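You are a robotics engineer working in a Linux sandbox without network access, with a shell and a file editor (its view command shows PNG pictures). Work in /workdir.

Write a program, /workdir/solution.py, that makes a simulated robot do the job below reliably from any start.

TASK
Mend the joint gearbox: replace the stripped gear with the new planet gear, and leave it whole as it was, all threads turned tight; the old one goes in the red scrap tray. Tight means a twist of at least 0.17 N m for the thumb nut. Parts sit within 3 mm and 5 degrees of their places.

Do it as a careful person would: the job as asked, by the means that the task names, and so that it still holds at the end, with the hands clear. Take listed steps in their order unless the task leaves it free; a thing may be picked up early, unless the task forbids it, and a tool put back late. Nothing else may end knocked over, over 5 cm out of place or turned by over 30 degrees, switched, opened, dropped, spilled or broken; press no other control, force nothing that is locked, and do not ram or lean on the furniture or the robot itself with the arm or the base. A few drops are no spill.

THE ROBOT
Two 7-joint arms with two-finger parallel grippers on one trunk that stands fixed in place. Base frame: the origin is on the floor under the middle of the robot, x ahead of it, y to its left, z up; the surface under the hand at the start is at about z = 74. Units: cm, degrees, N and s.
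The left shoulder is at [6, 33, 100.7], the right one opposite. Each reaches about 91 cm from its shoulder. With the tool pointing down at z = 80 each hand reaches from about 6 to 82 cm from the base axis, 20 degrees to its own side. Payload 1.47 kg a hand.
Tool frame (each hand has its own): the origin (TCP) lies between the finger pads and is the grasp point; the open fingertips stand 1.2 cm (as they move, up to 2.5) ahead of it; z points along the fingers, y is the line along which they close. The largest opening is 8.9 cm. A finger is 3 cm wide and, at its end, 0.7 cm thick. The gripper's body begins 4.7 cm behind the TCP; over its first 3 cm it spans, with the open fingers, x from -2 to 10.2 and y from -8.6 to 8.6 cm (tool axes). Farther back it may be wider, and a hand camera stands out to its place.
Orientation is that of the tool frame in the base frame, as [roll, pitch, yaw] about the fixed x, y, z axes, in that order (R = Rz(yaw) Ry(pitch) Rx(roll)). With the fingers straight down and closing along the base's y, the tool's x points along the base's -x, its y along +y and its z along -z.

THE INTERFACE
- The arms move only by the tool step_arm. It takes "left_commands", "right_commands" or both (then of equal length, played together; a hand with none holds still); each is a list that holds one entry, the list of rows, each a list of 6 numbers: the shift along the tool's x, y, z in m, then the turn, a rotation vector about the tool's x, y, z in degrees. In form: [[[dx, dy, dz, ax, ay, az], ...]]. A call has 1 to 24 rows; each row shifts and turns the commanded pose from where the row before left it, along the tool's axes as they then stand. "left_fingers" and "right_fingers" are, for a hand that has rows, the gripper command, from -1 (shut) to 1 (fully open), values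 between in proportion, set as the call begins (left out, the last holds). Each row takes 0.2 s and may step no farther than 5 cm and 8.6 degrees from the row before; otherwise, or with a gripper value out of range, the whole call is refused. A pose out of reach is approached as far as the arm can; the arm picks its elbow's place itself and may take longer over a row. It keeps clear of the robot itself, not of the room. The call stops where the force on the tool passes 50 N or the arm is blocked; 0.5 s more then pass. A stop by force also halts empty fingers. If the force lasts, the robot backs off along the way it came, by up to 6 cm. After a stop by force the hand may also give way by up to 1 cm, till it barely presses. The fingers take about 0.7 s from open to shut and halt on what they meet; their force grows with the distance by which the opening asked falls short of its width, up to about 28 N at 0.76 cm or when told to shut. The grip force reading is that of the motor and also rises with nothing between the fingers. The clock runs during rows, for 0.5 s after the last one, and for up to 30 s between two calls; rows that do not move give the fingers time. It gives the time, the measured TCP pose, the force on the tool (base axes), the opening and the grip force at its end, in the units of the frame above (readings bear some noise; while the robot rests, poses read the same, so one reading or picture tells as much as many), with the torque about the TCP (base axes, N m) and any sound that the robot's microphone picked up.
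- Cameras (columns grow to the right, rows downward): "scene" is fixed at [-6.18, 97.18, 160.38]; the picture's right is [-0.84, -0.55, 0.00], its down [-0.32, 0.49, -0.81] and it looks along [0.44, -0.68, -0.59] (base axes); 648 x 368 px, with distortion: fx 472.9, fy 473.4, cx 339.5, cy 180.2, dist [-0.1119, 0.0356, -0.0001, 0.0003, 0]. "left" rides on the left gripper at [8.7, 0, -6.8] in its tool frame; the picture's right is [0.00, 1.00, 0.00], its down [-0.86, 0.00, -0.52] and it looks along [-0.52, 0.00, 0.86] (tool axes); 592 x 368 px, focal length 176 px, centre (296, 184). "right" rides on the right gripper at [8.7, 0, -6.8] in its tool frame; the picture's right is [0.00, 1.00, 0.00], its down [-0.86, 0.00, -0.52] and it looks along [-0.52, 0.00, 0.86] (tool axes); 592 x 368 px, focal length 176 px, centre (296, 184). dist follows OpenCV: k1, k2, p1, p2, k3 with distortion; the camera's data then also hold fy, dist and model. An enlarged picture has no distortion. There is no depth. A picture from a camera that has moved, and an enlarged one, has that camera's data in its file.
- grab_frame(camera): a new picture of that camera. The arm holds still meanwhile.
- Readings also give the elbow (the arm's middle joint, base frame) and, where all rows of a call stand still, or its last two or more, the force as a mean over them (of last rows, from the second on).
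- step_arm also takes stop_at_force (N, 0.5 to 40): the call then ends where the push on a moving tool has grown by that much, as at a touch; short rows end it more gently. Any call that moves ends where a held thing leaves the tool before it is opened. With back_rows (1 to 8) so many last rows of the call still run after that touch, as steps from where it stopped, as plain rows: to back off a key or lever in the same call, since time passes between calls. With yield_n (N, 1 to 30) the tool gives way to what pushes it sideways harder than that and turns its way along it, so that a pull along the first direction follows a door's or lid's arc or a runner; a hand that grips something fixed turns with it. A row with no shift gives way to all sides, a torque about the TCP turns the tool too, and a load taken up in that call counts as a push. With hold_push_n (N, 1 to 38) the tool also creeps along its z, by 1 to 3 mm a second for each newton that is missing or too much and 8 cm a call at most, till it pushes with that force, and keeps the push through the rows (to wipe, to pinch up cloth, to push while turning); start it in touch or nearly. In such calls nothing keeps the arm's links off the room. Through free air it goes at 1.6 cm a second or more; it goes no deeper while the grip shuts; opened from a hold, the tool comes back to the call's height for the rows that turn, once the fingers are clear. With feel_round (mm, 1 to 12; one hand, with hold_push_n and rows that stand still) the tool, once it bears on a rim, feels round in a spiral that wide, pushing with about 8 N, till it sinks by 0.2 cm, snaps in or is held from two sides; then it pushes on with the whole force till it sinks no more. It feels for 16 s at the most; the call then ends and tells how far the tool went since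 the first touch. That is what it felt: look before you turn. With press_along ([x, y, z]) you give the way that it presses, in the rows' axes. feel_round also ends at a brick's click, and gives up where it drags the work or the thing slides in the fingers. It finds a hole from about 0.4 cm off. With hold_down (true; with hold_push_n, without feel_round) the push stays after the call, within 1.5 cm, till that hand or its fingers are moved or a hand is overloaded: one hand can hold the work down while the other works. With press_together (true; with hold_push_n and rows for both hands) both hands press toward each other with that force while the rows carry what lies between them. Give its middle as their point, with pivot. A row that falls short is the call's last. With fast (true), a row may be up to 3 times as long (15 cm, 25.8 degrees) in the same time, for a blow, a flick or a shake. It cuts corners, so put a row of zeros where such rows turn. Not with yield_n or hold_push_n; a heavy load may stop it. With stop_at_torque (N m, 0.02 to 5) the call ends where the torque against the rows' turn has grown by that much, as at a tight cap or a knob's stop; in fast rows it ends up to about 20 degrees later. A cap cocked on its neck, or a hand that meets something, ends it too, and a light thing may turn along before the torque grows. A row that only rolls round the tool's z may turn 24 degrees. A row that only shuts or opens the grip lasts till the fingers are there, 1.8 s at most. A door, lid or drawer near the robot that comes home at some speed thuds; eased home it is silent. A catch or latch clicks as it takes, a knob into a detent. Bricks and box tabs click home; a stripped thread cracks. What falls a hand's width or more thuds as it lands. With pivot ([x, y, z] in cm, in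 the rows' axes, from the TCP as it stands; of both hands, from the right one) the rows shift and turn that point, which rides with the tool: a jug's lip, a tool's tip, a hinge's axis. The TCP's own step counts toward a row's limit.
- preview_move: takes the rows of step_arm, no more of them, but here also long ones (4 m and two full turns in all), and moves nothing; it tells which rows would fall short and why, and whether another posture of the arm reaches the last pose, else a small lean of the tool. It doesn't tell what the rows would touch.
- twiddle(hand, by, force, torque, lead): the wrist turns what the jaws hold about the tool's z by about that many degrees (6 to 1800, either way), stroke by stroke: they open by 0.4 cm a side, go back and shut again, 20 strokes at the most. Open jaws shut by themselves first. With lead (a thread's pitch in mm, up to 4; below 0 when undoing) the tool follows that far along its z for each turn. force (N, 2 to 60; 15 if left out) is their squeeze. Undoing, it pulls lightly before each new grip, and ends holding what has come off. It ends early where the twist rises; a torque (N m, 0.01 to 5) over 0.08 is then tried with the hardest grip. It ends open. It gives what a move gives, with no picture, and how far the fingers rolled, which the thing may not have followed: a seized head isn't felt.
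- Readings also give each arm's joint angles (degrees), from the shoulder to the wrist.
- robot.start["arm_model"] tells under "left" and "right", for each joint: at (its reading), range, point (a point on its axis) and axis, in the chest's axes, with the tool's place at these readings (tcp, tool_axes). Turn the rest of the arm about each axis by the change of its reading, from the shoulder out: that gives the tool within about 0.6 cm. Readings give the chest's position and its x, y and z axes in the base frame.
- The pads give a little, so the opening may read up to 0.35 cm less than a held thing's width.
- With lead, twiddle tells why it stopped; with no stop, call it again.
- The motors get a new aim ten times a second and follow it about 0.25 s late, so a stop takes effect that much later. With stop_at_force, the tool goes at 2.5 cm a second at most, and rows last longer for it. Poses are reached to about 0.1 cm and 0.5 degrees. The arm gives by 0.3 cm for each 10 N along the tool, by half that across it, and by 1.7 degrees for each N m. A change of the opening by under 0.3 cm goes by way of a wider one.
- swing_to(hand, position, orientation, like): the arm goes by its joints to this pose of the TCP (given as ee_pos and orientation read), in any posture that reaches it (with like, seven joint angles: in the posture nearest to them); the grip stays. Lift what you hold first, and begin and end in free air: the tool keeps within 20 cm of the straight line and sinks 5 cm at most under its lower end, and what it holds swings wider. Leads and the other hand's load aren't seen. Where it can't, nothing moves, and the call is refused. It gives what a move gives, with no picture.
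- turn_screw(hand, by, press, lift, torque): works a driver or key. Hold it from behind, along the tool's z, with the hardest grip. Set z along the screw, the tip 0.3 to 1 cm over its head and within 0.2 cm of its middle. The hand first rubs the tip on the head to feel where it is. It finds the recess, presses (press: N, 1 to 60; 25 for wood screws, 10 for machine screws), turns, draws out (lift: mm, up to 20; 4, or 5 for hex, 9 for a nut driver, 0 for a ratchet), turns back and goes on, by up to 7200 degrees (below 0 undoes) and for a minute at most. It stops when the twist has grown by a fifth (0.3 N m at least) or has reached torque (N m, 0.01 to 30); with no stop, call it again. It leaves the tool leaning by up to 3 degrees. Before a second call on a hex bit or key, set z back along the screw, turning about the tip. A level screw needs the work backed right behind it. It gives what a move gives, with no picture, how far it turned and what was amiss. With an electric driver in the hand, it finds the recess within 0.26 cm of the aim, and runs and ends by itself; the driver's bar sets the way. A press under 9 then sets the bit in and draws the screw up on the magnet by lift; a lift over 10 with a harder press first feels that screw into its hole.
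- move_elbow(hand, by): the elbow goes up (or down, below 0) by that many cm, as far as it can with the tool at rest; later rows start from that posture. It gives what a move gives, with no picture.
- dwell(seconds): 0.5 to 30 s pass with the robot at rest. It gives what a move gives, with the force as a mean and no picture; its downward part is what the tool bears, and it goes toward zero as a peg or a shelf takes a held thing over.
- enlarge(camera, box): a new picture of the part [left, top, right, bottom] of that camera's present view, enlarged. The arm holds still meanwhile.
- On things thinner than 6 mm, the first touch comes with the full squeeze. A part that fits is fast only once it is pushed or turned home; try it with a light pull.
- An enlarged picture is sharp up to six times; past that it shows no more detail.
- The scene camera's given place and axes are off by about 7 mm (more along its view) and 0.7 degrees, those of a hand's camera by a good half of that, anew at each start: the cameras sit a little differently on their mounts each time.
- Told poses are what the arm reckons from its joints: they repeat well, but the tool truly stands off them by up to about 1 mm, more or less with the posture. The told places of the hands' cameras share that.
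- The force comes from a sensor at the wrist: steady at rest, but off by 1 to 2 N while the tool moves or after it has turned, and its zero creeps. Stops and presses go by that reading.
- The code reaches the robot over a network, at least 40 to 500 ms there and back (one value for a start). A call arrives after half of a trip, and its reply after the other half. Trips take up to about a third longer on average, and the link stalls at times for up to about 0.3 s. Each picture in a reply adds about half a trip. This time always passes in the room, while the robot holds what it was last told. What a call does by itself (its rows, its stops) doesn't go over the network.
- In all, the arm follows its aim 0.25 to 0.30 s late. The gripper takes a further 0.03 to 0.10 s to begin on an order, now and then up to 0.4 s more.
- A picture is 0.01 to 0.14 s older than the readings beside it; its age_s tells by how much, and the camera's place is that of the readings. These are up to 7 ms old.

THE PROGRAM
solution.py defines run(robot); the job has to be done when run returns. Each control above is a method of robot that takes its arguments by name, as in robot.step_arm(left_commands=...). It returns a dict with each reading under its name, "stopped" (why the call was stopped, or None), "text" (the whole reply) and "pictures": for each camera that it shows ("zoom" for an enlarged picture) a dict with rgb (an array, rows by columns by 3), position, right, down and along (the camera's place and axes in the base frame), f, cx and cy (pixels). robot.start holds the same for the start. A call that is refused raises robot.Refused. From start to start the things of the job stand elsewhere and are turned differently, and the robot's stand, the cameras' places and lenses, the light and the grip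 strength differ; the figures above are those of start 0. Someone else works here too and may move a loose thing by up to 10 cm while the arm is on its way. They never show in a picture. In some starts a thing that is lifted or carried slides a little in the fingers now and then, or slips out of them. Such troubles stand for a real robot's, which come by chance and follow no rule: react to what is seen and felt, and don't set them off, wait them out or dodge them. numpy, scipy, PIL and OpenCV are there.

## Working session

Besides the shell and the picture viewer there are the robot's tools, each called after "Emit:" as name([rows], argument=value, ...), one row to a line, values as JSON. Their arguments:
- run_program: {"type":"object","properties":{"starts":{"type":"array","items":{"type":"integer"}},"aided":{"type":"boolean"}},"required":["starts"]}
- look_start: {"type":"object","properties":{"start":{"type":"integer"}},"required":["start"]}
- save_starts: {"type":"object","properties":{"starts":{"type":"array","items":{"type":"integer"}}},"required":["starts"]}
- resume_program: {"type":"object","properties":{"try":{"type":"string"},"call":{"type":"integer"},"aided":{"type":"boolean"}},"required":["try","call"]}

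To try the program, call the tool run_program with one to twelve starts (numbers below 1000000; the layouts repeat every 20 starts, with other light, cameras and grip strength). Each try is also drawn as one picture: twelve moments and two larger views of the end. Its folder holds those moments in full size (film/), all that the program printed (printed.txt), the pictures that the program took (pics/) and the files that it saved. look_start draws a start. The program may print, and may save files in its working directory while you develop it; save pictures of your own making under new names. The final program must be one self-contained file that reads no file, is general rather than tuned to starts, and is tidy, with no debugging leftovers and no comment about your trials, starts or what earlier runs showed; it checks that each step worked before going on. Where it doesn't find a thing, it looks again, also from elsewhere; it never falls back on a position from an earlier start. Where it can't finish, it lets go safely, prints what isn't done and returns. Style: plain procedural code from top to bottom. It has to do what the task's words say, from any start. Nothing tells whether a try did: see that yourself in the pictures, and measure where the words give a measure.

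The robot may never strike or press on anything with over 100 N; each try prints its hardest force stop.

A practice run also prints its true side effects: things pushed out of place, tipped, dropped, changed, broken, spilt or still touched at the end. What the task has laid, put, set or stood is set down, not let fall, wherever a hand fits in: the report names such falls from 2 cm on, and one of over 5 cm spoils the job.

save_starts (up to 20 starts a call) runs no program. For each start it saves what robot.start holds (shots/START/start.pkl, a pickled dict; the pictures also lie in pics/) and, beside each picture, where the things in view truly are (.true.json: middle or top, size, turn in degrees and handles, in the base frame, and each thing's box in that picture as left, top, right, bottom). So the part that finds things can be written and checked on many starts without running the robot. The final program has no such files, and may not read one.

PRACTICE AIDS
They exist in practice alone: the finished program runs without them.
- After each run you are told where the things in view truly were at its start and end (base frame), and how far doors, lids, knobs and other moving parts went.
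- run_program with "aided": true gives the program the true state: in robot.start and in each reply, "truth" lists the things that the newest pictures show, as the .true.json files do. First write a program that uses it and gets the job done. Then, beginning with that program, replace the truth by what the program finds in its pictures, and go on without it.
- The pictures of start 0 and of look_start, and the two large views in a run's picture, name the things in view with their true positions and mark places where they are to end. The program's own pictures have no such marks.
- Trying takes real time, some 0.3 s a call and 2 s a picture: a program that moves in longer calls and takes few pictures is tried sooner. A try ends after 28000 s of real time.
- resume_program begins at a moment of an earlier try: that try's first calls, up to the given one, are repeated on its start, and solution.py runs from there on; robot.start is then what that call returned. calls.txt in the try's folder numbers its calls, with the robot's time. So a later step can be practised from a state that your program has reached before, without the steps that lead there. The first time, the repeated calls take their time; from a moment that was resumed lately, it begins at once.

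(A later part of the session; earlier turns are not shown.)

```bash
cd /workdir; grep -v "PIC" runs/009_start2/log.txt | grep -B14 -A5 "PRINT Trying" | cut -c1-260 | sed -n '1,24p;52,80p'; awk '/  M /{for(i=1;i<=NF;i++) if($i=="e") print $(i+1)}' runs/009*/log.txt | sort -n | head -1
```

```text
  M 95 192.3 r step [43.6, 6.2, 85.11] [-179.8, 0.0, -66.6] F [-0.3, -0.3, 0.2] Mz 0.0 w 3.4 j 170.9 142.0 e 120.8 right joints allow a turn about the tool's z of: [30.0, -330.0]
  M 96 193.3 r step [43.57, 6.18, 85.13] [-179.9, 0.0, -66.5] F [-1.7, -1.3, 0.2] Mz -0.02 w 2.4 j 170.9 141.9 e 120.8 right joints allow a turn about the tool's z of: [30.0, -330.0]
  M 97 196.5 r step [43.62, 6.21, 85.3] [-179.9, 0.0, -126.5] F [0.4, 0.1, 1.8] Mz -0.03 w 2.4 j 164.8 -145.5 e 108.39 right joints allow a turn about the tool's z of: [330.0, -30.0]
  M 98 200.5 r step [43.6, 6.2, 85.23] [179.9, -0.3, -66.9] F [0.0, 0.0, -0.1] Mz -0.01 w 3.36 j 171.0 142.5 e 120.62 right joints allow a turn about the tool's z of: [30.0, -330.0]
  M 99 201.5 r step [43.58, 6.21, 85.23] [-179.9, -0.1, -66.8] F [-1.7, -2.5, 0.2] Mz -0.01 w 2.36 j 170.7 142.5 e 120.61 right joints allow a turn about the tool's z of: [30.0, -330.0]
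  M 100 204.7 r step [43.62, 6.21, 85.31] [179.9, 0.1, -126.5] F [1.3, -0.2, -0.5] Mz -0.01 w 2.36 j 164.7 -145.5 e 108.3 right joints allow a turn about the tool's z of: [330.0, -30.0]
  M 101 205.7 r step [43.64, 6.21, 85.52] [179.9, 0.1, -126.6] F [1.3, -0.3, -1.0] Mz -0.02 w 2.36 j 164.7 -145.5 e 108.4 right joints allow a turn about the tool's z of: [330.0, -30.0]
<< unscrew None [43.64  6.21 82.62]R(y-17.3 t0.0)[0. 0. 1.]
>> set_down t 205.7 call 101
  M 102 207.6 r step [43.65, 6.27, 87.69] [179.9, 0.1, -126.6] F [0.2, 0.1, -0.6] Mz 0.0 w 2.36 j 165.0 -145.9 e 109.41 right joints allow a turn about the tool's z of: [340.0, -30.0]
<<< roomiest ([33.5 14.5 76.9],R(y-126.6 t180.0),3.76)
  M 103 209.6 r step [35.74, 12.68, 87.73] [179.9, 0.3, -127.0] F [-0.3, -0.3, -0.3] Mz 0.0 w 2.36 j 175.3 -138.0 e 114.0 right hand out of reach, approached as far as the arm can: row 6 (row 6: joint 1 at its end (1 is at the shoulder); short by 1.1 cm and 0.
  M 104 210.4 r step [35.79, 12.67, 87.75] [180.0, 0.3, -127.0] F [0.2, -0.1, -0.2] Mz 0.0 w 2.36 j 175.3 -137.6 e 113.49 right hand out of reach, approached as far as the arm can: row 1 (row 1: joint 1 at its end (1 is at the shoulder); short by 1.4 cm and 0.
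  M 105 211.2 r step [35.69, 12.72, 87.76] [180.0, 0.3, -127.0] F [0.1, -0.1, -0.3] Mz 0.0 w 2.36 j 175.5 -137.0 e 112.92 right hand out of reach, approached as far as the arm can: row 1 (row 1: joint 1 at its end (1 is at the shoulder); short by 1.4 cm and 0.
PRINT Trying to take off the second thumb nut: the arm does not get to its pose.
> let_go t 211.2 call 105
>> set_down t 211.2 call 105
<<< roomiest ([33.5 14.5 76.9],R(y-127.0 t180.0),3.76)
  M 106 212.3 r step [35.64, 12.76, 87.74] [180.0, 0.3, -127.0] F [0.0, 0.1, -0.4] Mz 0.0 w 2.36 j 175.6 -136.9 e 112.91 right hand out of reach, approached as far as the arm can: row 1 (row 1: joint 1 at its end (1 is at the shoulder); short by 1.4 cm and 0.0
  M 107 213.1 r step [35.65, 12.76, 87.74] [180.0, 0.3, -127.0] F [0.0, 0.0, -0.3] Mz 0.0 w 2.36 j 175.5 -136.9 e 112.91 right hand out of reach, approached as far as the arm can: row 1 (row 1: joint 1 at its end (1 is at the shoulder); short by 1.3 cm and 0.0
--
>> set_down t 216.7 call 111
<<< roomiest ([33.5 14.5 76.9],R(y-127.0 t180.0),3.76)
  M 112 217.7 r step [35.25, 12.86, 87.71] [179.9, 0.8, -127.0] F [0.2, 0.0, -0.1] Mz 0.0 w 2.36 j 175.3 -136.2 e 113.0 right hand out of reach, approached as far as the arm can: row 1 (row 1: joint 1 at its end (1 is at the shoulder); short by 1.2 cm and 0.0 
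  M 194 378.1 l step [33.72, 30.33, 110.84] [-179.9, 0.2, 81.2] F [-0.2, -0.7, 0.1] Mz -0.11 w 8.88 j 147.4 -175.3 e 101.99 left hand out of reach, approached as far as the arm can: row 1 (row 1: the arm would meet the robot's body; short by 1.1 cm and 8.0 deg
  M 195 378.9 l step [33.72, 30.33, 110.84] [-179.9, 0.2, 81.2] F [-0.2, -0.7, 0.0] Mz -0.11 w 8.88 j 147.4 -175.3 e 101.99 left hand out of reach, approached as far as the arm can: row 1 (row 1: the arm would meet the robot's body; short by 1.1 cm and 8.0 deg
  M 196 379.7 l step [33.72, 30.33, 110.84] [-179.9, 0.2, 81.2] F [-0.3, -0.7, 0.1] Mz -0.11 w 8.88 j 147.4 -175.3 e 101.99 left hand out of reach, approached as far as the arm can: row 1 (row 1: the arm would meet the robot's body; short by 1.1 cm and 8.0 deg
  M 197 380.5 l step [33.72, 30.33, 110.84] [-179.9, 0.2, 81.2] F [-0.5, -0.7, 0.1] Mz -0.11 w 8.88 j 147.4 -175.3 e 101.99 left hand out of reach, approached as far as the arm can: row 1 (row 1: the arm would meet the robot's body; short by 1.1 cm and 8.0 deg
  M 198 381.4 l step [33.72, 30.33, 110.84] [-179.9, 0.2, 81.2] F [-0.3, -0.5, 0.1] Mz -0.11 w 8.88 j 147.4 -175.3 e 101.99 left hand out of reach, approached as far as the arm can: row 1 (row 1: the arm would meet the robot's body; short by 1.1 cm and 8.0 deg
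PRINT Trying to lay the stripped gear in the scrap tray: the arm does not get to its pose.
> let_go t 381.4 call 198
  M 199 382.2 l step [33.72, 30.33, 110.84] [-179.9, 0.2, 81.2] F [-0.5, -0.5, -0.1] Mz -0.11 w 8.88 j 147.4 -175.3 e 101.99 left joints allow a turn about the tool's z of: [0.0, -360.0]
< let_go None
> scrap stripped gear t 382.2 call 199
  M 200 383.0 l step [33.72, 30.33, 110.84] [-179.9, 0.2, 81.2] F [-0.4, -0.6, -0.2] Mz -0.11 w 8.88 j 147.4 -175.3 e 101.99 left hand out of reach, approached as far as the arm can: row 1 (row 1: the arm would meet the robot's body; short by 1.1 cm and 8.0 de
  M 201 383.8 l step [33.72, 30.33, 110.84] [-179.9, 0.2, 81.2] F [-0.7, -0.5, -0.3] Mz -0.11 w 8.88 j 147.4 -175.3 e 101.99 left hand out of reach, approached as far as the arm can: row 1 (row 1: the arm would meet the robot's body; short by 1.1 cm and 8.0 de
  M 202 384.6 l step [33.72, 30.33, 110.84] [-179.9, 0.2, 81.2] F [-0.5, -0.5, 0.0] Mz -0.11 w 8.88 j 147.4 -175.3 e 101.99 left hand out of reach, approached as far as the arm can: row 1 (row 1: the arm would meet the robot's body; short by 1.1 cm and 8.0 deg
  M 203 385.4 l step [33.72, 30.34, 110.84] [-179.9, 0.2, 81.2] F [-0.8, -0.4, -0.1] Mz -0.11 w 8.88 j 147.4 -175.3 e 101.99 left hand out of reach, approached as far as the arm can: row 1 (row 1: the arm would meet the robot's body; short by 1.1 cm and 8.0 de
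  M 204 386.2 l step [33.72, 30.33, 110.84] [-179.9, 0.2, 81.2] F [-0.6, -0.6, -0.1] Mz -0.11 w 8.88 j 147.4 -175.3 e 101.99 left hand out of reach, approached as far as the arm can: row 1 (row 1: the arm would meet the robot's body; short by 1.1 cm and 8.0 de
  M 205 387.0 l step [33.72, 30.33, 110.84] [-179.9, 0.2, 81.2] F [-0.8, -0.6, 0.1] Mz -0.11 w 8.88 j 147.4 -175.3 e 101.99 left hand out of reach, approached as far as the arm can: row 1 (row 1: the arm would meet the robot's body; short by 1.1 cm and 8.0 deg
PRINT Trying to lay the stripped gear in the scrap tray: the arm does not get to its pose.
> let_go t 387.0 call 205
  M 206 387.8 l step [33.72, 30.33, 110.84] [-179.9, 0.2, 81.2] F [-0.8, -0.7, 0.0] Mz -0.11 w 8.88 j 147.4 -175.3 e 101.99 left joints allow a turn about the tool's z of: [0.0, -360.0]
< let_go None
> scrap stripped gear t 387.8 call 206
  M 207 388.6 l step [33.72, 30.33, 110.84] [-179.9, 0.2, 81.2] F [-0.7, -0.8, -0.1] Mz -0.11 w 8.88 j 147.4 -175.3 e 101.99 left hand out of reach, approached as far as the arm can: row 1 (row 1: the arm would meet the robot's body; short by 1.1 cm and 8.0 de
  M 208 389.4 l step [33.72, 30.33, 110.84] [-179.9, 0.2, 81.2] F [-0.6, -1.0, 0.0] Mz -0.11 w 8.88 j 147.4 -175.3 e 101.99 left hand out of reach, approached as far as the arm can: row 1 (row 1: the arm would meet the robot's body; short by 1.1 cm and 8.0 deg
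  M 209 390.3 l step [33.72, 30.33, 110.84] [-179.9, 0.2, 81.2] F [-0.5, -0.9, 0.0] Mz -0.1 w 8.88 j 147.4 -175.3 e 101.99 left hand out of reach, approached as far as the arm can: row 1 (row 1: the arm would meet the robot's body; short by 1.1 cm and 8.0 degr
  M 210 391.1 l step [33.72, 30.33, 110.84] [-179.9, 0.2, 81.2] F [-0.5, -0.9, -0.1] Mz -0.1 w 8.88 j 147.4 -175.3 e 101.99 left hand out of reach, approached as far as the arm can: row 1 (row 1: the arm would meet the robot's body; short by 1.1 cm and 8.0 deg
  M 211 391.9 l step [33.72, 30.33, 110.84] [-179.9, 0.2, 81.2] F [-0.5, -0.9, 0.2] Mz -0.1 w 8.88 j 147.4 -175.3 e 101.99 left hand out of reach, approached as far as the arm can: row 1 (row 1: the arm would meet the robot's body; short by 1.1 cm and 8.0 degr
  M 212 392.7 l step [33.72, 30.33, 110.84] [-179.9, 0.2, 81.2] F [-0.5, -0.9, 0.1] Mz -0.1 w 8.88 j 147.4 -175.3 e 101.99 left hand out of reach, approached as far as the arm can: row 1 (row 1: the arm would meet the robot's body; short by 1.1 cm and 8.0 degr
PRINT Trying to lay the stripped gear in the scrap tray: the arm does not get to its pose.
> let_go t 392.7 call 212
101.89
```

```bash
cd /workdir && grep -v -E "PIC|roomiest|^>|shows_colour True" runs/009_start21/log.txt | awk '/< scrap/{f=1} f' | grep -v -E "  M .* e [0-9.]+$" | cut -c1-230 | head -120; tail -1 runs/009_start21/log.txt; du -sh runs/009_start21; df -h . | tail -1
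```

```text
< scrap None [46.42 15.53 74.44]R(y8.4 t0.0)[-0. -0.  1.]
  M 196 404.8 r step [38.13, -6.0, 113.04] [179.9, -0.3, 180.0] F [0.2, 0.2, -0.3] Mz 0.0 w 8.83 j 11.7 -144.2 e 130.4 right joints allow a turn about the tool's z of: [360.0, -30.0]
<<<< sightings ([ 50.53 -22.71  75.  ],[35.11 -1.47 80.3 ],[38.85 -6.75 80.3 ])
  M 198 410.5 r step [45.28, -15.57, 98.18] [179.8, 0.4, -8.4] F [2.4, 0.7, -0.6] Mz 0.0 w 8.83 j -9.3 28.0 e 130.29 right joints allow a turn about the tool's z of: [150.0, -200.0]
  M 199 414.9 r step [50.58, -22.78, 86.95] [179.8, 0.1, -150.0] F [0.4, 0.2, -0.4] Mz 0.0 w 8.83 j -14.9 165.4 e 129.39 right joints allow a turn about the tool's z of: [10.0, -360.0]
<<<<< search (0.6833865,[ 50.76 -22.69  74.  ],R(y0.0 t0.0))
<<<<< fit ([ 50.77 -22.71  74.  ],R(y0.5 t0.0),0.98)
<<<<< search (0.35812095,[ 50.77 -22.71  74.  ],R(y23.0 t0.0))
<<<<< fit ([ 50.77 -22.71  74.  ],R(y22.3 t0.0),0.76)
<<<< stands_near True [ 50.77 -22.71  74.  ]R(y22.3 t0.0)[0. 0. 1.]
<<< find True [ 50.77 -22.71  74.  ]R(y22.3 t0.0)[0. 0. 1.]
  M 201 418.1 r step [50.79, -22.8, 86.97] [179.6, -0.2, -75.3] F [1.4, 0.8, -1.0] Mz 0.0 w 3.44 j -23.2 92.6 e 129.3 right joints allow a turn about the tool's z of: [80.0, -300.0]
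  M 202 423.5 r step [50.74, -22.71, 77.83] [179.6, -0.2, -75.3] F [0.4, 0.1, 0.5] Mz 0.0 w 3.44 j -18.0 101.3 e 126.8 right joints allow a turn about the tool's z of: [80.0, -310.0]
  M 203 424.8 r step [50.75, -22.72, 77.85] [179.7, -0.2, -74.8] F [0.2, 0.2, 0.9] Mz 0.0 w 2.21 j -18.1 100.8 e 126.8 right joints allow a turn about the tool's z of: [80.0, -310.0]
<<< pick None [ 50.77 -22.71  74.  ]R(y22.3 t0.0)[0. 0. 1.]
<<< search (0.43897772,[ 50.71 -22.65  73.9 ],R(y22.3 t0.0))
<<< fit ([ 50.74 -22.75  74.01],R(y22.3 t0.0),0.89)
<<< measure_grip None [ 50.74 -22.75  74.  ]R(y22.3 t0.0)[0. 0. 1.] [ 0.01 -0.    3.85] 1.0005997005521974
<< fetch None [ 50.74 -22.75  74.  ]R(y22.3 t0.0)[0. 0. 1.]
  M 205 430.0 r step [50.8, -22.74, 88.32] [179.7, -0.2, -74.8] F [0.2, -0.1, -0.2] Mz -0.01 w 2.21 j -23.7 91.2 e 129.5 right joints allow a turn about the tool's z of: [80.0, -300.0]
  M 206 433.8 r step [35.56, 0.71, 92.55] [179.8, 0.3, -74.9] F [0.3, -0.3, -0.3] Mz -0.01 w 2.21 j -5.7 121.5 e 130.13 right joints allow a turn about the tool's z of: [50.0, -290.0]
<<< search (0.72460485,[36.59 -3.46 78.3 ],R(y0.0 t0.0))
<<< fit ([36.58 -3.44 78.3 ],R(y0.0 t0.0),1.00)
<<< search (0.21931191,[36.58 -3.44 78.3 ],R(y8.5 t0.0))
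<<< fit ([36.55 -3.41 78.3 ],R(y8.8 t0.0),1.00)
<< locate_box view [36.55 -3.41 78.3 ] 8.84
<< meshing_yaw 128.93
  M 208 435.5 r step [34.03, -0.35, 88.44] [-180.0, 0.0, -64.3] F [0.0, -0.1, -0.3] Mz 0.0 w 2.21 j -4.7 112.2 e 130.1 right joints allow a turn about the tool's z of: [60.0, -280.0]
<<< search (0.58020455,[36.55 -3.41 78.3 ],R(y0.0 t0.0))
<<< fit ([36.59 -3.43 78.3 ],R(y0.0 t0.0),0.84)
<< box_in_place True
<< search (0.3279734,[33.98 -0.24 84.49],R(y32.8 t0.0))
<< fit ([34.09 -0.45 84.69],R(y32.8 t0.0),0.80)
<< measure_grip None [34.09 -0.45 84.69]R(y32.8 t0.0)[0. 0. 1.] [ 0.11 -0.01  3.75] 1.0005997005521974
  M 211 436.9 r step [34.03, -0.2, 88.1] [180.0, 0.0, -64.4] F [0.1, -0.1, -0.3] Mz 0.0 w 2.21 j -4.6 113.0 e 130.01 right joints allow a turn about the tool's z of: [60.0, -280.0]
  M 212 438.9 r step [33.98, -0.22, 86.57] [180.0, 0.0, -64.4] F [-0.1, -0.1, -0.2] Mz -0.01 w 2.21 j -4.3 115.3 e 129.9 right joints allow a turn about the tool's z of: [60.0, -330.0]
  M 213 444.5 r step [33.99, -0.22, 82.14] [180.0, 0.0, -64.4] F [0.5, -0.1, 0.6] Mz 0.0 w 2.21 j -5.7 124.9 e 128.8 right joints allow a turn about the tool's z of: [50.0, -330.0] stopped in row 24 (right hand): the force on the 
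<<<< search (0.18003266,[34.11 -0.56 78.69],R(y32.7 t0.0))
<<<< fit ([34.02 -0.32 78.42],R(y32.7 t0.0),0.79)
<<<< measure_grip None [34.01 -0.32 78.42]R(y32.7 t0.0)[0. 0. 1.] [0.1  0.02 3.72] 1.0005997005521974
<<< height_left 0.12
<< push_home None [34.01 -0.32 78.42]R(y32.7 t0.0)[0. 0. 1.]
  M 215 445.7 r step [33.99, -0.22, 82.14] [180.0, 0.0, -64.4] F [0.4, -0.1, -0.1] Mz 0.0 w 3.48 j -5.7 124.9 e 128.8 right joints allow a turn about the tool's z of: [50.0, -330.0]
  M 216 448.5 r step [34.0, -0.18, 87.17] [180.0, 0.0, -64.4] F [0.0, -0.2, -0.5] Mz 0.0 w 3.48 j -9.0 114.6 e 130.0 right joints allow a turn about the tool's z of: [60.0, -330.0]
  M 217 449.8 r step [34.75, 0.51, 92.5] [180.0, 0.0, -64.4] F [-0.3, -0.1, 0.0] Mz -0.01 w 3.48 j -8.8 110.0 e 130.11 right joints allow a turn about the tool's z of: [100.0, -280.0]
<<< search (0.7259857,[36.55 -3.41 78.3 ],R(y0.0 t0.0))
<<< fit ([36.6  -3.46 78.3 ],R(y0.0 t0.0),1.00)
<<< search (0.2636014,[36.6  -3.46 78.3 ],R(y8.8 t0.0))
<<< fit ([36.57 -3.44 78.3 ],R(y8.8 t0.0),0.96)
<< locate_box view [36.57 -3.44 78.3 ] 8.83
  M 219 451.3 r step [33.15, 1.59, 88.62] [179.6, 0.1, -63.9] F [0.1, -0.1, 0.0] Mz 0.0 w 8.88 j -7.4 116.4 e 129.91 right joints allow a turn about the tool's z of: [50.0, -330.0]
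<<< search (0.41798338,[34.03 -0.28 78.45],R(y8.8 t0.0))
<<< fit ([34.03 -0.29 78.42],R(y8.8 t0.0),0.84)
<< over_seat 0.12 [34.03 -0.29 78.42]R(y8.8 t0.0)[0. 0. 1.]
< put_on None [34.03 -0.29 78.42]R(y8.8 t0.0)[0. 0. 1.]
  M 221 454.6 r step [55.6, -10.22, 87.1] [179.9, 0.3, -19.2] F [0.1, 0.3, -0.1] Mz 0.0 w 8.88 j -18.1 61.3 e 124.62 right joints allow a turn about the tool's z of: [120.0, -260.0]
<<<<< search (0.76339346,[ 55.51 -10.44  74.  ],R(y8.8 t0.0))
<<<<< fit ([ 55.48 -10.47  74.  ],R(y8.7 t0.0),1.00)
<<<< stands_near True [ 55.48 -10.47  74.  ]R(y8.7 t0.0)[0. 0. 1.]
<<< find True [ 55.48 -10.47  74.  ]R(y8.7 t0.0)[0. 0. 1.]
  M 223 456.2 r step [55.54, -10.28, 87.14] [179.9, 0.3, -34.1] F [-0.2, 0.1, -0.1] Mz 0.01 w 2.76 j -15.9 74.4 e 125.0 right joints allow a turn about the tool's z of: [110.0, -270.0]
  M 224 461.6 r step [55.49, -10.25, 77.78] [179.9, 0.4, -34.0] F [0.2, -0.2, 0.2] Mz 0.0 w 2.76 j -11.3 79.7 e 121.61 right joints allow a turn about the tool's z of: [150.0, -270.0]
  M 225 462.7 r step [55.52, -10.25, 77.37] [179.9, 0.4, -34.0] F [-0.4, 0.0, 0.1] Mz 0.0 w 2.76 j -11.0 79.9 e 121.5 right joints allow a turn about the tool's z of: [150.0, -270.0]
  M 226 463.7 r step [55.52, -10.26, 77.38] [179.9, 0.3, -34.0] F [-0.2, 0.0, 0.4] Mz -0.01 w 1.6 j -11.0 79.9 e 121.51 right joints allow a turn about the tool's z of: [150.0, -270.0]
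<<< pick None [ 55.48 -10.47  74.  ]R(y8.7 t0.0)[0. 0. 1.]
<<< search (0.4902684,[ 55.6  -10.29  74.1 ],R(y8.7 t0.0))
<<< fit ([ 55.62 -10.28  74.05],R(y8.8 t0.0),0.69)
<<< measure_grip None [ 55.59 -10.25  74.  ]R(y8.8 t0.0)[0. 0. 1.] [ 0.07 -0.05  3.38] 1.0048459023511436
<< fetch None [ 55.59 -10.25  74.  ]R(y8.8 t0.0)[0. 0. 1.]
  M 228 469.2 r step [55.54, -10.24, 87.95] [179.9, 0.4, -34.0] F [-0.2, 0.5, -0.9] Mz 0.0 w 1.6 j -16.4 74.1 e 125.09 right joints allow a turn about the tool's z of: [110.0, -270.0]
  M 229 472.6 r step [32.94, -0.92, 92.61] [179.9, 0.4, -34.0] F [0.3, 0.2, -0.4] Mz 0.0 w 1.6 j -13.9 71.8 e 129.7 right joints allow a turn about the tool's z of: [130.0, -250.0]
<<< search (0.69159895,[36.57 -3.44 78.3 ],R(y0.0 t0.0))
<<< fit ([36.54 -3.44 78.3 ],R(y0.0 t0.0),0.93)
<<< search (0.2379453,[36.54 -3.44 78.3 ],R(y8.8 t0.0))
<<< fit ([36.51 -3.44 78.3 ],R(y9.0 t0.0),0.93)
<< locate_box view [36.51 -3.44 78.3 ] 8.96
  M 231 474.6 r step [36.38, -3.26, 88.01] [-179.9, 0.3, -33.5] F [-0.1, 0.6, -0.9] Mz 0.01 w 1.6 j -19.5 74.1 e 130.1 right joints allow a turn about the tool's z of: [140.0, -250.0]
<<< search (0.44846192,[36.51 -3.44 78.3 ],R(y0.0 t0.0))
<<< fit ([36.56 -3.46 78.3 ],R(y0.0 t0.0),0.72)
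<< box_in_place True
<< search (0.49131176,[36.39 -3.3  84.63],R(y9.3 t0.0))
<< fit ([36.46 -3.33 84.72],R(y9.5 t0.0),0.68)
<< measure_grip None [36.42 -3.31 84.67]R(y9.5 t0.0)[0. 0. 1.] [0.08 0.02 3.34] 1.0048459023511436
  M 234 475.9 r step [36.34, -3.26, 87.78] [-179.9, 0.3, -33.5] F [0.2, 0.2, -0.8] Mz 0.0 w 1.6 j -19.5 74.7 e 130.09 right joints allow a turn about the tool's z of: [140.0, -250.0]
  M 235 478.0 r step [36.38, -3.25, 86.22] [-179.9, 0.3, -33.5] F [0.0, -0.2, -0.3] Mz 0.0 w 1.6 j -19.5 78.4 e 130.01 right joints allow a turn about the tool's z of: [90.0, -290.0]
  M 236 479.8 r step [36.43, -3.34, 85.59] [-179.9, 0.3, -33.5] F [-0.3, 0.4, -0.7] Mz -0.01 w 1.6 j -19.2 79.8 e 129.89 right joints allow a turn about the tool's z of: [90.0, -290.0] stopped in row 6 (right hand): the force on t
<<<< search (0.46772623,[36.47 -3.39 82.05],R(y9.5 t0.0))
<<<< fit ([36.53 -3.36 82.23],R(y9.4 t0.0),0.59)
<<<< measure_grip None [36.5  -3.33 82.18]R(y9.4 t0.0)[0. 0. 1.] [ 0.07 -0.04  3.41] 1.0048459023511436
<<< height_left 1.28
<<<< search (0.55373037,[36.51 -3.44 78.3 ],R(y0.0 t0.0))
<<<< fit ([36.56 -3.47 78.3 ],R(y0.0 t0.0),0.84)
<<< box_in_place True
  M 239 488.4 r step [36.41, -3.52, 84.28] [-179.2, 0.0, -34.7] F [0.3, 0.9, 0.0] Mz 0.0 w 1.6 j -18.1 82.8 e 129.69 right joints allow a turn about the tool's z of: [90.0, -300.0] the right tool went since the first touch: [-0.05
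<<<< search (0.3563316,[36.58 -3.67 81.18],R(y8.2 t0.0))
<<<< fit ([36.52 -3.55 81.01],R(y8.6 t0.0),0.56)
<<<< measure_grip None [36.49 -3.53 80.96]R(y8.6 t0.0)[0. 0. 1.] [0.07 0.01 3.32] 1.0048459023511436
<<< height_left 0.06
<< push_home None [36.49 -3.53 80.96]R(y8.6 t0.0)[0. 0. 1.]
  M 241 489.6 r step [36.41, -3.52, 84.27] [-179.2, 0.0, -34.7] F [0.0, 0.3, 0.0] Mz 0.0 w 2.81 j -18.1 82.8 e 129.69 right joints allow a turn about the tool's z of: [90.0, -300.0]
  M 242 492.4 r step [36.47, -3.62, 87.01] [-179.2, 0.1, -34.7] F [0.0, 0.0, -0.2] Mz 0.0 w 2.81 j -18.4 75.7 e 130.09 right joints allow a turn about the tool's z of: [140.0, -250.0]
  M 243 493.7 r step [32.99, -1.06, 92.45] [-179.8, 0.0, -34.7] F [0.1, -0.2, -0.6] Mz -0.01 w 2.81 j -12.6 72.8 e 129.72 right joints allow a turn about the tool's z of: [130.0, -250.0]
<<< search (0.7261635,[36.71 -3.44 78.3 ],R(y0.0 t0.0))
<<< fit ([36.56 -3.42 78.3 ],R(y0.0 t0.0),1.00)
<<< search (0.33620283,[36.49 -3.42 78.3 ],R(y9.0 t0.0))
<<< fit ([36.52 -3.41 78.3 ],R(y8.8 t0.0),1.00)
<< locate_box view [36.52 -3.41 78.3 ] 8.82
  M 245 495.3 r step [34.93, -2.32, 88.53] [180.0, 0.0, -34.8] F [0.1, -0.2, -0.5] Mz -0.02 w 8.88 j -16.9 75.9 e 130.11 right joints allow a turn about the tool's z of: [140.0, -250.0]
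<<< search (0.59413683,[36.52 -3.41 80.9 ],R(y8.8 t0.0))
<<< fit ([36.49 -3.51 80.99],R(y8.7 t0.0),0.89)
<< over_seat 0.09 [36.49 -3.51 80.99]R(y8.7 t0.0)[0. 0. 1.]
< put_on None [36.49 -3.51 80.99]R(y8.7 t0.0)[0. 0. 1.]
  M 247 497.4 r step [50.67, 4.47, 87.03] [-180.0, -0.1, -4.8] F [0.0, -0.2, -0.3] Mz 0.0 w 8.88 j -0.9 65.5 e 121.6 right joints allow a turn about the tool's z of: [120.0, -250.0]
<<<<< search (0.65161455,[50.57  4.48 74.  ],R(y0.0 t0.0))
<<<<< fit ([50.6   4.46 74.  ],R(y0.0 t0.0),1.00)
<<<< stands_near True [50.6   4.46 74.  ]R(y0.0 t0.0)[0. 0. 1.]
<<< find True [50.6   4.46 74.  ]R(y0.0 t0.0)[0. 0. 1.]
  M 249 500.1 r step [50.65, 4.37, 87.06] [179.9, -0.3, 55.3] F [-0.2, 0.3, -0.4] Mz 0.0 w 3.55 j -6.9 10.0 e 120.0 right joints allow a turn about the tool's z of: [180.0, -190.0]
  M 250 505.5 r step [50.66, 4.39, 77.7] [179.9, -0.3, 55.2] F [-0.1, -0.2, 0.1] Mz 0.0 w 3.55 j -3.5 14.0 e 116.39 right joints allow a turn about the tool's z of: [220.0, -200.0]
  M 251 506.8 r step [50.64, 4.37, 76.96] [179.9, -0.3, 55.2] F [-0.2, 0.4, -0.2] Mz 0.0 w 3.55 j -3.1 14.3 e 116.12 right joints allow a turn about the tool's z of: [220.0, -200.0]
END cpu 13.359835606999999 calls 379 pics 74 /workdir/runs/009_start21
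80M	runs/009_start21
/dev/vda        252G  2.5G   79G   3% /
```

```bash
cd /workdir && ls && ls dev runs && wc -l dev/main.py && sed -n 1,420p dev/main.py
```

```text
cams.py
dev
f.sh
mont.py
pics
runs
shots
solution.py
start0
summ.py
dev:
aided1.py
cal.py
colstat.py
ds.py
harness.py
lib0.py
main.py
mounts.pkl
off.py
rep.py
t.py
t2.py
vis.py

runs:
002_start0
003_start0
004_start0
005_start0
006_start1
006_start13
006_start5
006_start9
007_start0
007_start1
007_start10
007_start14
007_start17
007_start2
007_start3
007_start4
007_start5
007_start7
007_start8
007_start9
008_start21
008_start23
008_start24
008_start25
008_start27
008_start28
008_start29
008_start30
008_start33
008_start34
008_start37
008_start39
009_start2
009_start21
1244 dev/main.py
"""Replace the stripped planet gear of the joint gearbox.

The three thumb nuts and the keeper plate are taken off and set on the table,
the stripped gear goes into the scrap tray, the new gear onto its pin, and the
plate and the nuts go back on. Everything is found with the hand cameras.
Lengths are in cm and angles in degrees, in the base frame unless noted.
"""
from types import SimpleNamespace

import cv2
import numpy as np
from numpy.linalg import norm
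from scipy import ndimage, optimize
from scipy.spatial.distance import cdist
from scipy.spatial.transform import Rotation

TABLE = 74.0
TRAY_FLOOR, TRAY_RIM = TABLE + 0.4, TABLE + 3.0
BOX_FLOOR = TABLE + 4.3             # the gears rest on it
CLEAR = BOX_FLOOR + 6.3             # whatever is higher passes over the gearbox
CARRIER = 4.05                      # from the gearbox's axis to each stud
RING_TEETH, GEAR_TEETH = 42, 15
PITCH, THREAD = 0.125, 0.81         # a nut's travel in one turn, and in all
STROKE = 300                        # the wrist's roll between two grips
TORQUE = 0.26                       # N m; 0.17 is asked for
SEATED = 0.2                        # a part this close over its seat is home
OPEN = 8.88
REACH = 67.0                        # level distance from a shoulder, tool down
SHOULDER = {"left": np.array([6, 33, 0.0]), "right": np.array([6, -33, 0.0])}
REST = {"left": np.array([32, 44, 110.0]), "right": np.array([32, -44, 110.0])}
LOOKOUTS = [(38, -6, 113), (32, 8, 108), (34, -24, 108), (48, -4, 108)]
TRIES = 6
UP, LEVEL, STILL = np.array([0, 0, 1.0]), np.eye(3), np.zeros(6)
BLUENESS, REDNESS = np.float32([-1, 0, 1]), np.float32([1, -1, 0])

now = SimpleNamespace()             # what is known of the robot and the work


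class Trouble(Exception):
    """A step went wrong and has to be begun again."""


# ---------------------------------------------------------------- geometry

def turn(vector):
    return Rotation.from_rotvec(vector, degrees=True).as_matrix()


def heading(angle):
    a = np.radians(angle)
    return np.stack([np.cos(a), np.sin(a), np.zeros_like(a)], -1)


def bearing(vector):
    return np.degrees(np.arctan2(vector[1], vector[0]))


def wrap(angle, period=360):
    return (angle + period / 2) % period - period / 2


def apart(a, b):
    """Level distance."""
    return norm((a - b)[..., :2], axis=-1)


def at_height(point, z):
    return np.array([point[0], point[1], z], float)


def tilt(rot):
    """How far a part's axis leans from upright."""
    return np.degrees(np.arccos(np.clip(rot[2, 2], -1, 1)))


def down(yaw, lean=0):
    """The tool pointing down with its camera facing along yaw; lean lifts the camera."""
    return turn(yaw * UP) @ np.diag([-1.0, 1, -1]) @ turn([0, lean, 0])


def yaw_and_lean(rot):
    """Split a tool orientation into its yaw and the rotation vector that leans it."""
    axis = np.cross(-UP, rot[:, 2])
    lean = axis / max(norm(axis), 1e-9) * np.degrees(np.arctan2(norm(axis), -rot[2, 2]))
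    return bearing(-(turn(-lean) @ rot)[:, 0]), lean


def grid(centre, half, cell):
    steps = np.arange(-half, half + cell / 2, cell)
    x, y = np.meshgrid(steps, steps, indexing="ij")
    return centre + np.stack([x, y, 0 * x], -1)


# ------------------------------------------------------------------ shapes
# An outline has a row for each edge point: x, y, z, the outward normal, and
# the height at which the edge shows instead when its wall faces the camera.
# A solid is a list of point clouds, one for each convex piece.
# A part's origin is the middle of its underside.

def circle(radius, z, count, at=(0, 0), hole=False):
    out = heading(np.arange(count) * 360 / count)
    return np.column_stack([radius * out + [*at, z], -out if hole else out, np.full(count, z)])


def segment(a, b, z, foot, count):
    a, b = np.array(a), np.array(b)
    dx, dy = (b - a) / norm(b - a)
    return np.array([[*(a + (b - a) * (i + 0.5) / count), z, -dy, dx, 0, foot] for i in range(count)])


def star(pieces, arms):
    """Mirror half an arm's outline and repeat it round the axis."""
    half = np.vstack(pieces)
    arm = np.vstack([half, half * [1, -1, 1, 1, -1, 1, 1]])
    turns = turn(np.outer(np.arange(arms) * 360 / arms, UP))
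    return np.vstack([np.column_stack([arm[:, :3] @ r, arm[:, 3:6] @ r, arm[:, 6]]) for r in turns])


def shifted(outline, by):
    return outline + [*by, 0, 0, 0, by[2]]


def drum(radius, low, high, at=(0, 0)):
    return np.vstack([circle(radius, z, 16, at[:2])[:, :3] for z in (low, high)])


STUDS = CARRIER * heading(np.array([0.0, 120, 240]))
RING = circle(7.49, 1.14, 120)
STUD_TOP = circle(0.3, 4.1, 24)
HUB = np.vstack([circle(0.635, 2.6, 48, hole=True), circle(1.085, 2.57, 48)])
TEETH = star([segment((2.0, 0.24), (2.25, 0.2), 1.0, 0.2, 1),
              segment((2.25, 0.2), (2.5, 0.07), 1.0, 0.2, 2)], GEAR_TEETH)

# seat: height over the gearbox's floor; grip, width: the TCP's height and the
# opening when the part is held upright; period: the turn that leaves it alike.
NUT = dict(
    outline=np.vstack([circle(0.455, 1.8, 40, hole=True), circle(1.157, 1.8, 47)]),
    solid=[drum(1.2, 0.5, 1.8), drum(0.8, 0, 0.5)],
    tint=None, radius=1.2, height=1.8, area=4.5, seat=3.2, grip=2.9, width=2.4, period=None)
GEAR = dict(
    outline=HUB,
    solid=[drum(2.3, 0.1, 1.1), drum(1.1, 1.1, 2.6)],
    tint=None, radius=2.5, height=2.6, area=15, seat=0.0, grip=3.95, width=2.2, period=24)
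PLATE = dict(
    outline=star([segment((1.1, 1.19), (CARRIER, 1.07), 0.58, 0.58, 8),
                  circle(1.07, 0.58, 32, (CARRIER, 0))[1:9],
                  circle(0.48, 0.58, 20, (CARRIER, 0), hole=True)[1:10]], 3),
    solid=[np.vstack([drum(1.15, 0, 0.6, s * stud) for s in (0, 0.5, 1)]) for stud in STUDS]
    + [drum(0.8, 0.6, 1.9)],
    tint=REDNESS, radius=5.2, height=1.9, area=30, seat=2.6, grip=3.35, width=1.6, period=120)
SUN_SOLID = [drum(2.05, 0.1, 1.2), drum(1.0, 1.2, 2.6)]


def new_part(name, kind, colour, stud):
    return SimpleNamespace(**kind, name=name, colour=colour, stud=stud,
                           pos=None, rot=LEVEL, mounted=False)


def stud_yaw(stud):
    return now.box_yaw + 120 * stud


def seat_of(part):
    offset = 0 if part.stud is None else CARRIER * heading(stud_yaw(part.stud))
    return now.box + offset + part.seat * UP


def middle_of(part):
    return part.pos + part.rot[:, 2] * part.height / 2


def in_tray(point):
    return bool(np.all(abs((point - now.tray) @ now.tray_rot)[:2] < now.tray_half))


def known_things(but):
    """Colour and convex pieces of all things whose places are known, lowest first."""
    rim = grid(np.zeros(3), 1, 0.1).reshape(-1, 3)
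    rim = rim[abs(rim).max(1) > 0.99] * [*now.tray_half, 0]
    things = [("red", [np.vstack([rim - 0.4 * UP, rim + 2.6 * UP])], now.tray, now.tray_rot),
              ("gold", SUN_SOLID, now.box, LEVEL)]
    things += [("cream", GEAR["solid"], now.box + CARRIER * heading(stud_yaw(k)), LEVEL)
               for k in range(3) if k != now.old.stud]
    things += [(p.colour, p.solid, p.pos, p.rot) for p in now.parts if p is not but and p.pos is not None]
    things.sort(key=lambda thing: thing[2][2])
    return [(colour, [pos + piece @ rot.T for piece in solid]) for colour, solid, pos, rot in things]


# ---------------------------------------------------------------- pictures

def with_mount(view, mount):
    """The view with its camera shifted and turned along the camera's own axes."""
    return {**view, "eye": view["eye"] + view["axes"] @ mount[:3], "axes": view["axes"] @ turn(mount[3:])}


def as_view(picture):
    view = dict(image=picture["rgb"] * now.balance[now.hand], eye=np.array(picture["position"]),
                axes=np.column_stack([picture[axis] for axis in ("right", "down", "along")]),
                f=picture["f"], centre=np.array([picture["cx"], picture["cy"]]))
    return with_mount(view, now.mount.get(now.hand, STILL))


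def project(view, points):
    local = (points - view["eye"]) @ view["axes"]
    return view["centre"] + view["f"] * local[..., :2] / np.maximum(local[..., 2:], 0.1)


def sample(view, points, image=None):
    """What the picture (or a mask of it) shows at a 2-D array of points; NaN outside."""
    uv = project(view, points).astype(np.float32)
    image = view["image"] if image is None else image.astype(np.float32)
    return cv2.remap(image, uv[..., 0], uv[..., 1], cv2.INTER_LINEAR, borderValue=(np.nan,) * 3)


def wide_view():
    """The working hand's whole picture; notes where its camera sits on the tool."""
    view = as_view(now.robot.grab_frame(camera=now.hand)["pictures"][now.hand])
    pos, rot = tool_pose()
    now.camera = {**view, "eye": (view["eye"] - pos) @ rot, "axes": rot.T @ view["axes"]}
    return view


def close_view(point, radius):
    """An enlarged picture of what lies within radius of a point."""
    pos, rot = tool_pose()
    camera, local = now.camera, (point - pos) @ rot
    size = np.array(camera["image"].shape[1::-1])
    depth = max((local - camera["eye"]) @ camera["axes"][:, 2], 1)
    half = size * min(radius * camera["f"] / depth / size[1], 0.45)
    middle = np.clip(project(camera, local), half, size - half)
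    box = [int(v) for v in (*(middle - half), *(middle + half))]
    return as_view(now.robot.enlarge(camera=now.hand, box=box)["pictures"]["zoom"])


def colour_mask(view, colour):
    smooth = cv2.GaussianBlur(view["image"], (0, 0), 1.0) / 255
    h, s, v = cv2.split(cv2.cvtColor(smooth, cv2.COLOR_RGB2HSV))
    warm = (h > 20) & (h < 80)
    return {"blue": (h > 200) & (h < 235) & (s > 0.3) & (v > 0.15),
            "red": ((h > 345) | (h < 14)) & (s > 0.45) & (v > 0.1),
            "gold": warm & ((s > 0.56) & (v > 0.06) | (s > 0.22) & (v > 0.85)),
            "brown": warm & (h < 50) & (s > 0.28) & (s < 0.56) & (v > 0.08) & (v < 0.85),
            "cream": warm & (s > 0.07) & (s < 0.24) & (v > 0.25),
            "glare": v > 0.9,
            "grey": s < 0.13}[colour]


def share(view, colour, points):
    """The share of the points that show the colour."""
    return np.nan_to_num(sample(view, points[None], colour_mask(view, colour))).mean()


def silhouette(view, pieces, shape):
    mask = np.zeros(shape, np.uint8)
    for piece in pieces:
        corners = np.clip(project(view, piece) * 16, -1e5, 1e5).astype(np.int32)
        cv2.fillConvexPoly(mask, cv2.convexHull(corners), 1, shift=4)
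    return mask


# ------------------------------------------------------- matching outlines

def visible_edges(view, outline, pos, rot):
    points, normals = outline[:, :3].copy(), outline[:, 3:6]
    wall_seen = (((view["eye"] - pos) @ rot - points) * normals).sum(1) > 0
    points[wall_seen, 2] = outline[wall_seen, 6]
    return points, normals


def contrast(inner, outer, tint):
    """The step in one tint, or in any colour if tint is None."""
    return np.nan_to_num(norm(inner - outer, axis=-1) if tint is None else (inner - outer) @ tint)


def search(view, outline, places, gap, yaws=(0,), tint=None):
    """Of the places and yaws, the pose at which the outline lies best on edges."""
    places, results = np.reshape(places, (-1, 1, 3)), []
    for yaw in yaws:
        rot = turn(yaw * UP)
        points, normals = visible_edges(view, outline, places.mean((0, 1)), rot)
        points, out = places + points @ rot.T, gap * normals @ rot.T
        across, along = (contrast(sample(view, points - d), sample(view, points + d), tint)
                         for d in (out, np.cross(out, UP)))
        score = ((across - abs(along)) / (abs(across) + abs(along) + 30)).mean(1)
        results.append((score.max(), places[score.argmax(), 0], rot))
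    return max(results, key=lambda result: result[0])


def edge_hits(view, outline, pos, rot, reach, tint):
    """For outline points with an edge within reach: point, normal and the edge's camera ray."""
    points, normals = visible_edges(view, outline, pos, rot)
    step = norm(pos - view["eye"]) / view["f"] / 2
    count = int(reach / step) + 6
    offsets = np.arange(-count, count + 1) * step
    lines = pos + (points[:, None] + offsets[:, None] * normals[:, None]) @ rot.T
    profile = ndimage.gaussian_filter1d(sample(view, lines), 2, axis=1)
    slope = contrast(profile[:, :-2], profile[:, 2:], tint)
    before, here, after, offsets = slope[:, :-2], slope[:, 1:-1], slope[:, 2:], offsets[2:-2]
    peak = (here >= before) & (here > after) & (before > 0) & (after > 0) & (here > 1.5)
    best = np.arange(len(points)), np.argmax(peak * here / (1 + (2 * offsets / reach) ** 2), 1)
    exact = offsets + step / 2 * (after - before) / np.maximum(2 * here - before - after, 1e-6)
    rays = (pos + (points + exact[best][:, None] * normals) @ rot.T - view["eye"]) @ view["axes"]
    return points[peak[best]], normals[peak[best]], rays[peak[best]]


def misfit(view, hits, pos, rot):
    """How far outside the outline each edge lies."""
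    points, normals, rays = hits
    eye, rays = (view["eye"] - pos) @ rot, rays @ view["axes"].T @ rot
    seen = eye + rays * ((points[:, 2] - eye[2]) / rays[:, 2])[:, None]
    return ((seen - points) * normals).sum(1)


def fit(view, outline, pos, rot, spread, reach, tint=None):
    """Refine a pose whose x, y, z and yaw may be off by spread.

    Returns the pose and the share of the outline that then lies on edges.
    """
    def pose(x):
        return pos + x[:3] * spread[:3], turn(x[3] * spread[3] * UP) @ rot

    def errors(x, hits):
        return np.r_[misfit(view, hits, *pose(x)) / noise, x]

    noise, x = max(0.025, 0.7 * norm(pos - view["eye"]) / view["f"]), np.zeros(4)
    for narrow, loss in ((1, "soft_l1"), (0.5, "cauchy"), (0.3, "cauchy"), (0, "cauchy")):
        hits = edge_hits(view, outline, *pose(x), max(narrow * reach, 2 * noise), tint)
        x = optimize.least_squares(errors, x, loss=loss, args=(hits,)).x
    return *pose(x), np.sum(abs(misfit(view, hits, *pose(x))) < 1.5 * noise) / len(outline)


def shows_colour(view, part, pos):
    """Whether the top of the part, standing at pos, has the part's colour."""
    face = pos + circle(0.36 * part.width, part.height, 24)[:, :3]
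    return share(view, part.colour, face) + share(view, "glare", face) > 0.5


def match_part(view, part, places, spread, yaws):
    """The pose of the part if it stands upright at one of the places, else None."""
    gap = 0.06 if part.tint is None else 0.2
    score, pos, rot = search(view, part.outline, places, gap, yaws, part.tint)
    pos, rot, quality = fit(view, part.outline, pos, rot, spread, 2 * gap, part.tint)
    return (pos, rot) if score > 0.15 and quality > 0.55 and shows_colour(view, part, pos) else None


def match_ring(view, near, half):
    """The gearbox's place as told by its blue ring, or None."""
    slack = 0.0 if now.hand in now.mount else 0.7       # an uncalibrated camera misjudges the height too
    places = np.stack([grid(near + z * UP, half, 0.2) for z in np.unique(slack * np.arange(-2, 3))])
    _, pos, _ = search(view, RING, places, 0.2, tint=BLUENESS)
    pos, _, quality = fit(view, RING, pos, LEVEL, (5, 5, slack, 0), 0.3, BLUENESS)
    return pos if quality > 0.3 and share(view, "blue", pos + RING[:, :3] * 0.95) > 0.3 else None


# ------------------------------------------------------------------ moving

def reading(name):
    return np.array(now.reply[f"{now.hand}_{name}"], float)


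def tool_pose():
    return reading("ee_pos"), Rotation.from_euler("xyz", reading("orientation"), degrees=True).as_matrix()


def wrist_angle():
    return reading("joint angles")[6]


def follow_held():
    """Move the held part's pose along with the tool; notice if the part is gone."""
    part, (pos, rot) = now.held, tool_pose()
    part.pos, part.rot = pos + rot @ now.grip[0], rot @ now.grip[1]
    if reading("gripper_width") < 0.3:
        now.held = None
        raise Trouble(f"the {part.name} slipped out of the fingers")


def play(rows, width=None, **options):
    """Run rows (cm and degrees, tool axes). True if a stop that was asked for ended them."""
    if width is not None:
        options[f"{now.hand}_fingers"] = float(min(width / OPEN, 1) * 2 - 1)
    for first in range(0, len(rows), 24):
        batch = np.array(rows[first:first + 24], float)
        options[f"{now.hand}_commands"] = [(batch / [100, 100, 100, 1, 1, 1]).tolist()]
        now.reply = now.robot.step_arm(**options)
        for row in batch:
            now.aim = now.aim[0] + now.aim[1] @ row[:3], now.aim[1] @ turn(row[3:])
        stop = now.reply["stopped"]
        if stop or "hold_push_n" in options:
            now.aim = tool_pose()
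        if now.held:
            follow_held()
        if stop and "left the tool" in stop:
            return False
        if stop and "as was asked" not in stop and "torque grew" not in stop and "feel_round" not in options:
            raise Trouble(stop)
        if stop:
            return True
    return False


def move(pos, rot, step=4.0, may_unwind=False, **options):
    """Go straight to a pose. True if a touch ended the move before it."""
    shoulder = SHOULDER[now.hand]
    for _ in range(3):
        start, frame = now.aim
        (yaw, lean), (end_yaw, end_lean) = yaw_and_lean(frame), yaw_and_lean(rot)
        swing = wrap(end_yaw - yaw)
        wrist = wrist_angle() + bearing(pos - shoulder) - bearing(start - shoulder) - swing
        if may_unwind and abs(wrist) > 180:
            swing += 360 * np.sign(wrist)
        count = int(max(norm(pos - start) / step, (abs(swing) + norm(end_lean - lean)) / 8)) + 1
        rows = []
        for done in np.arange(1, count + 1) / count:
            after = turn(lean + done * (end_lean - lean)) @ down(yaw + done * swing)
            twist = Rotation.from_matrix(frame.T @ after).as_rotvec(degrees=True)
            rows.append(np.r_[(pos - start) @ frame / count, twist])
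            frame = after
        if play(rows + [STILL], **options):
            return True
```

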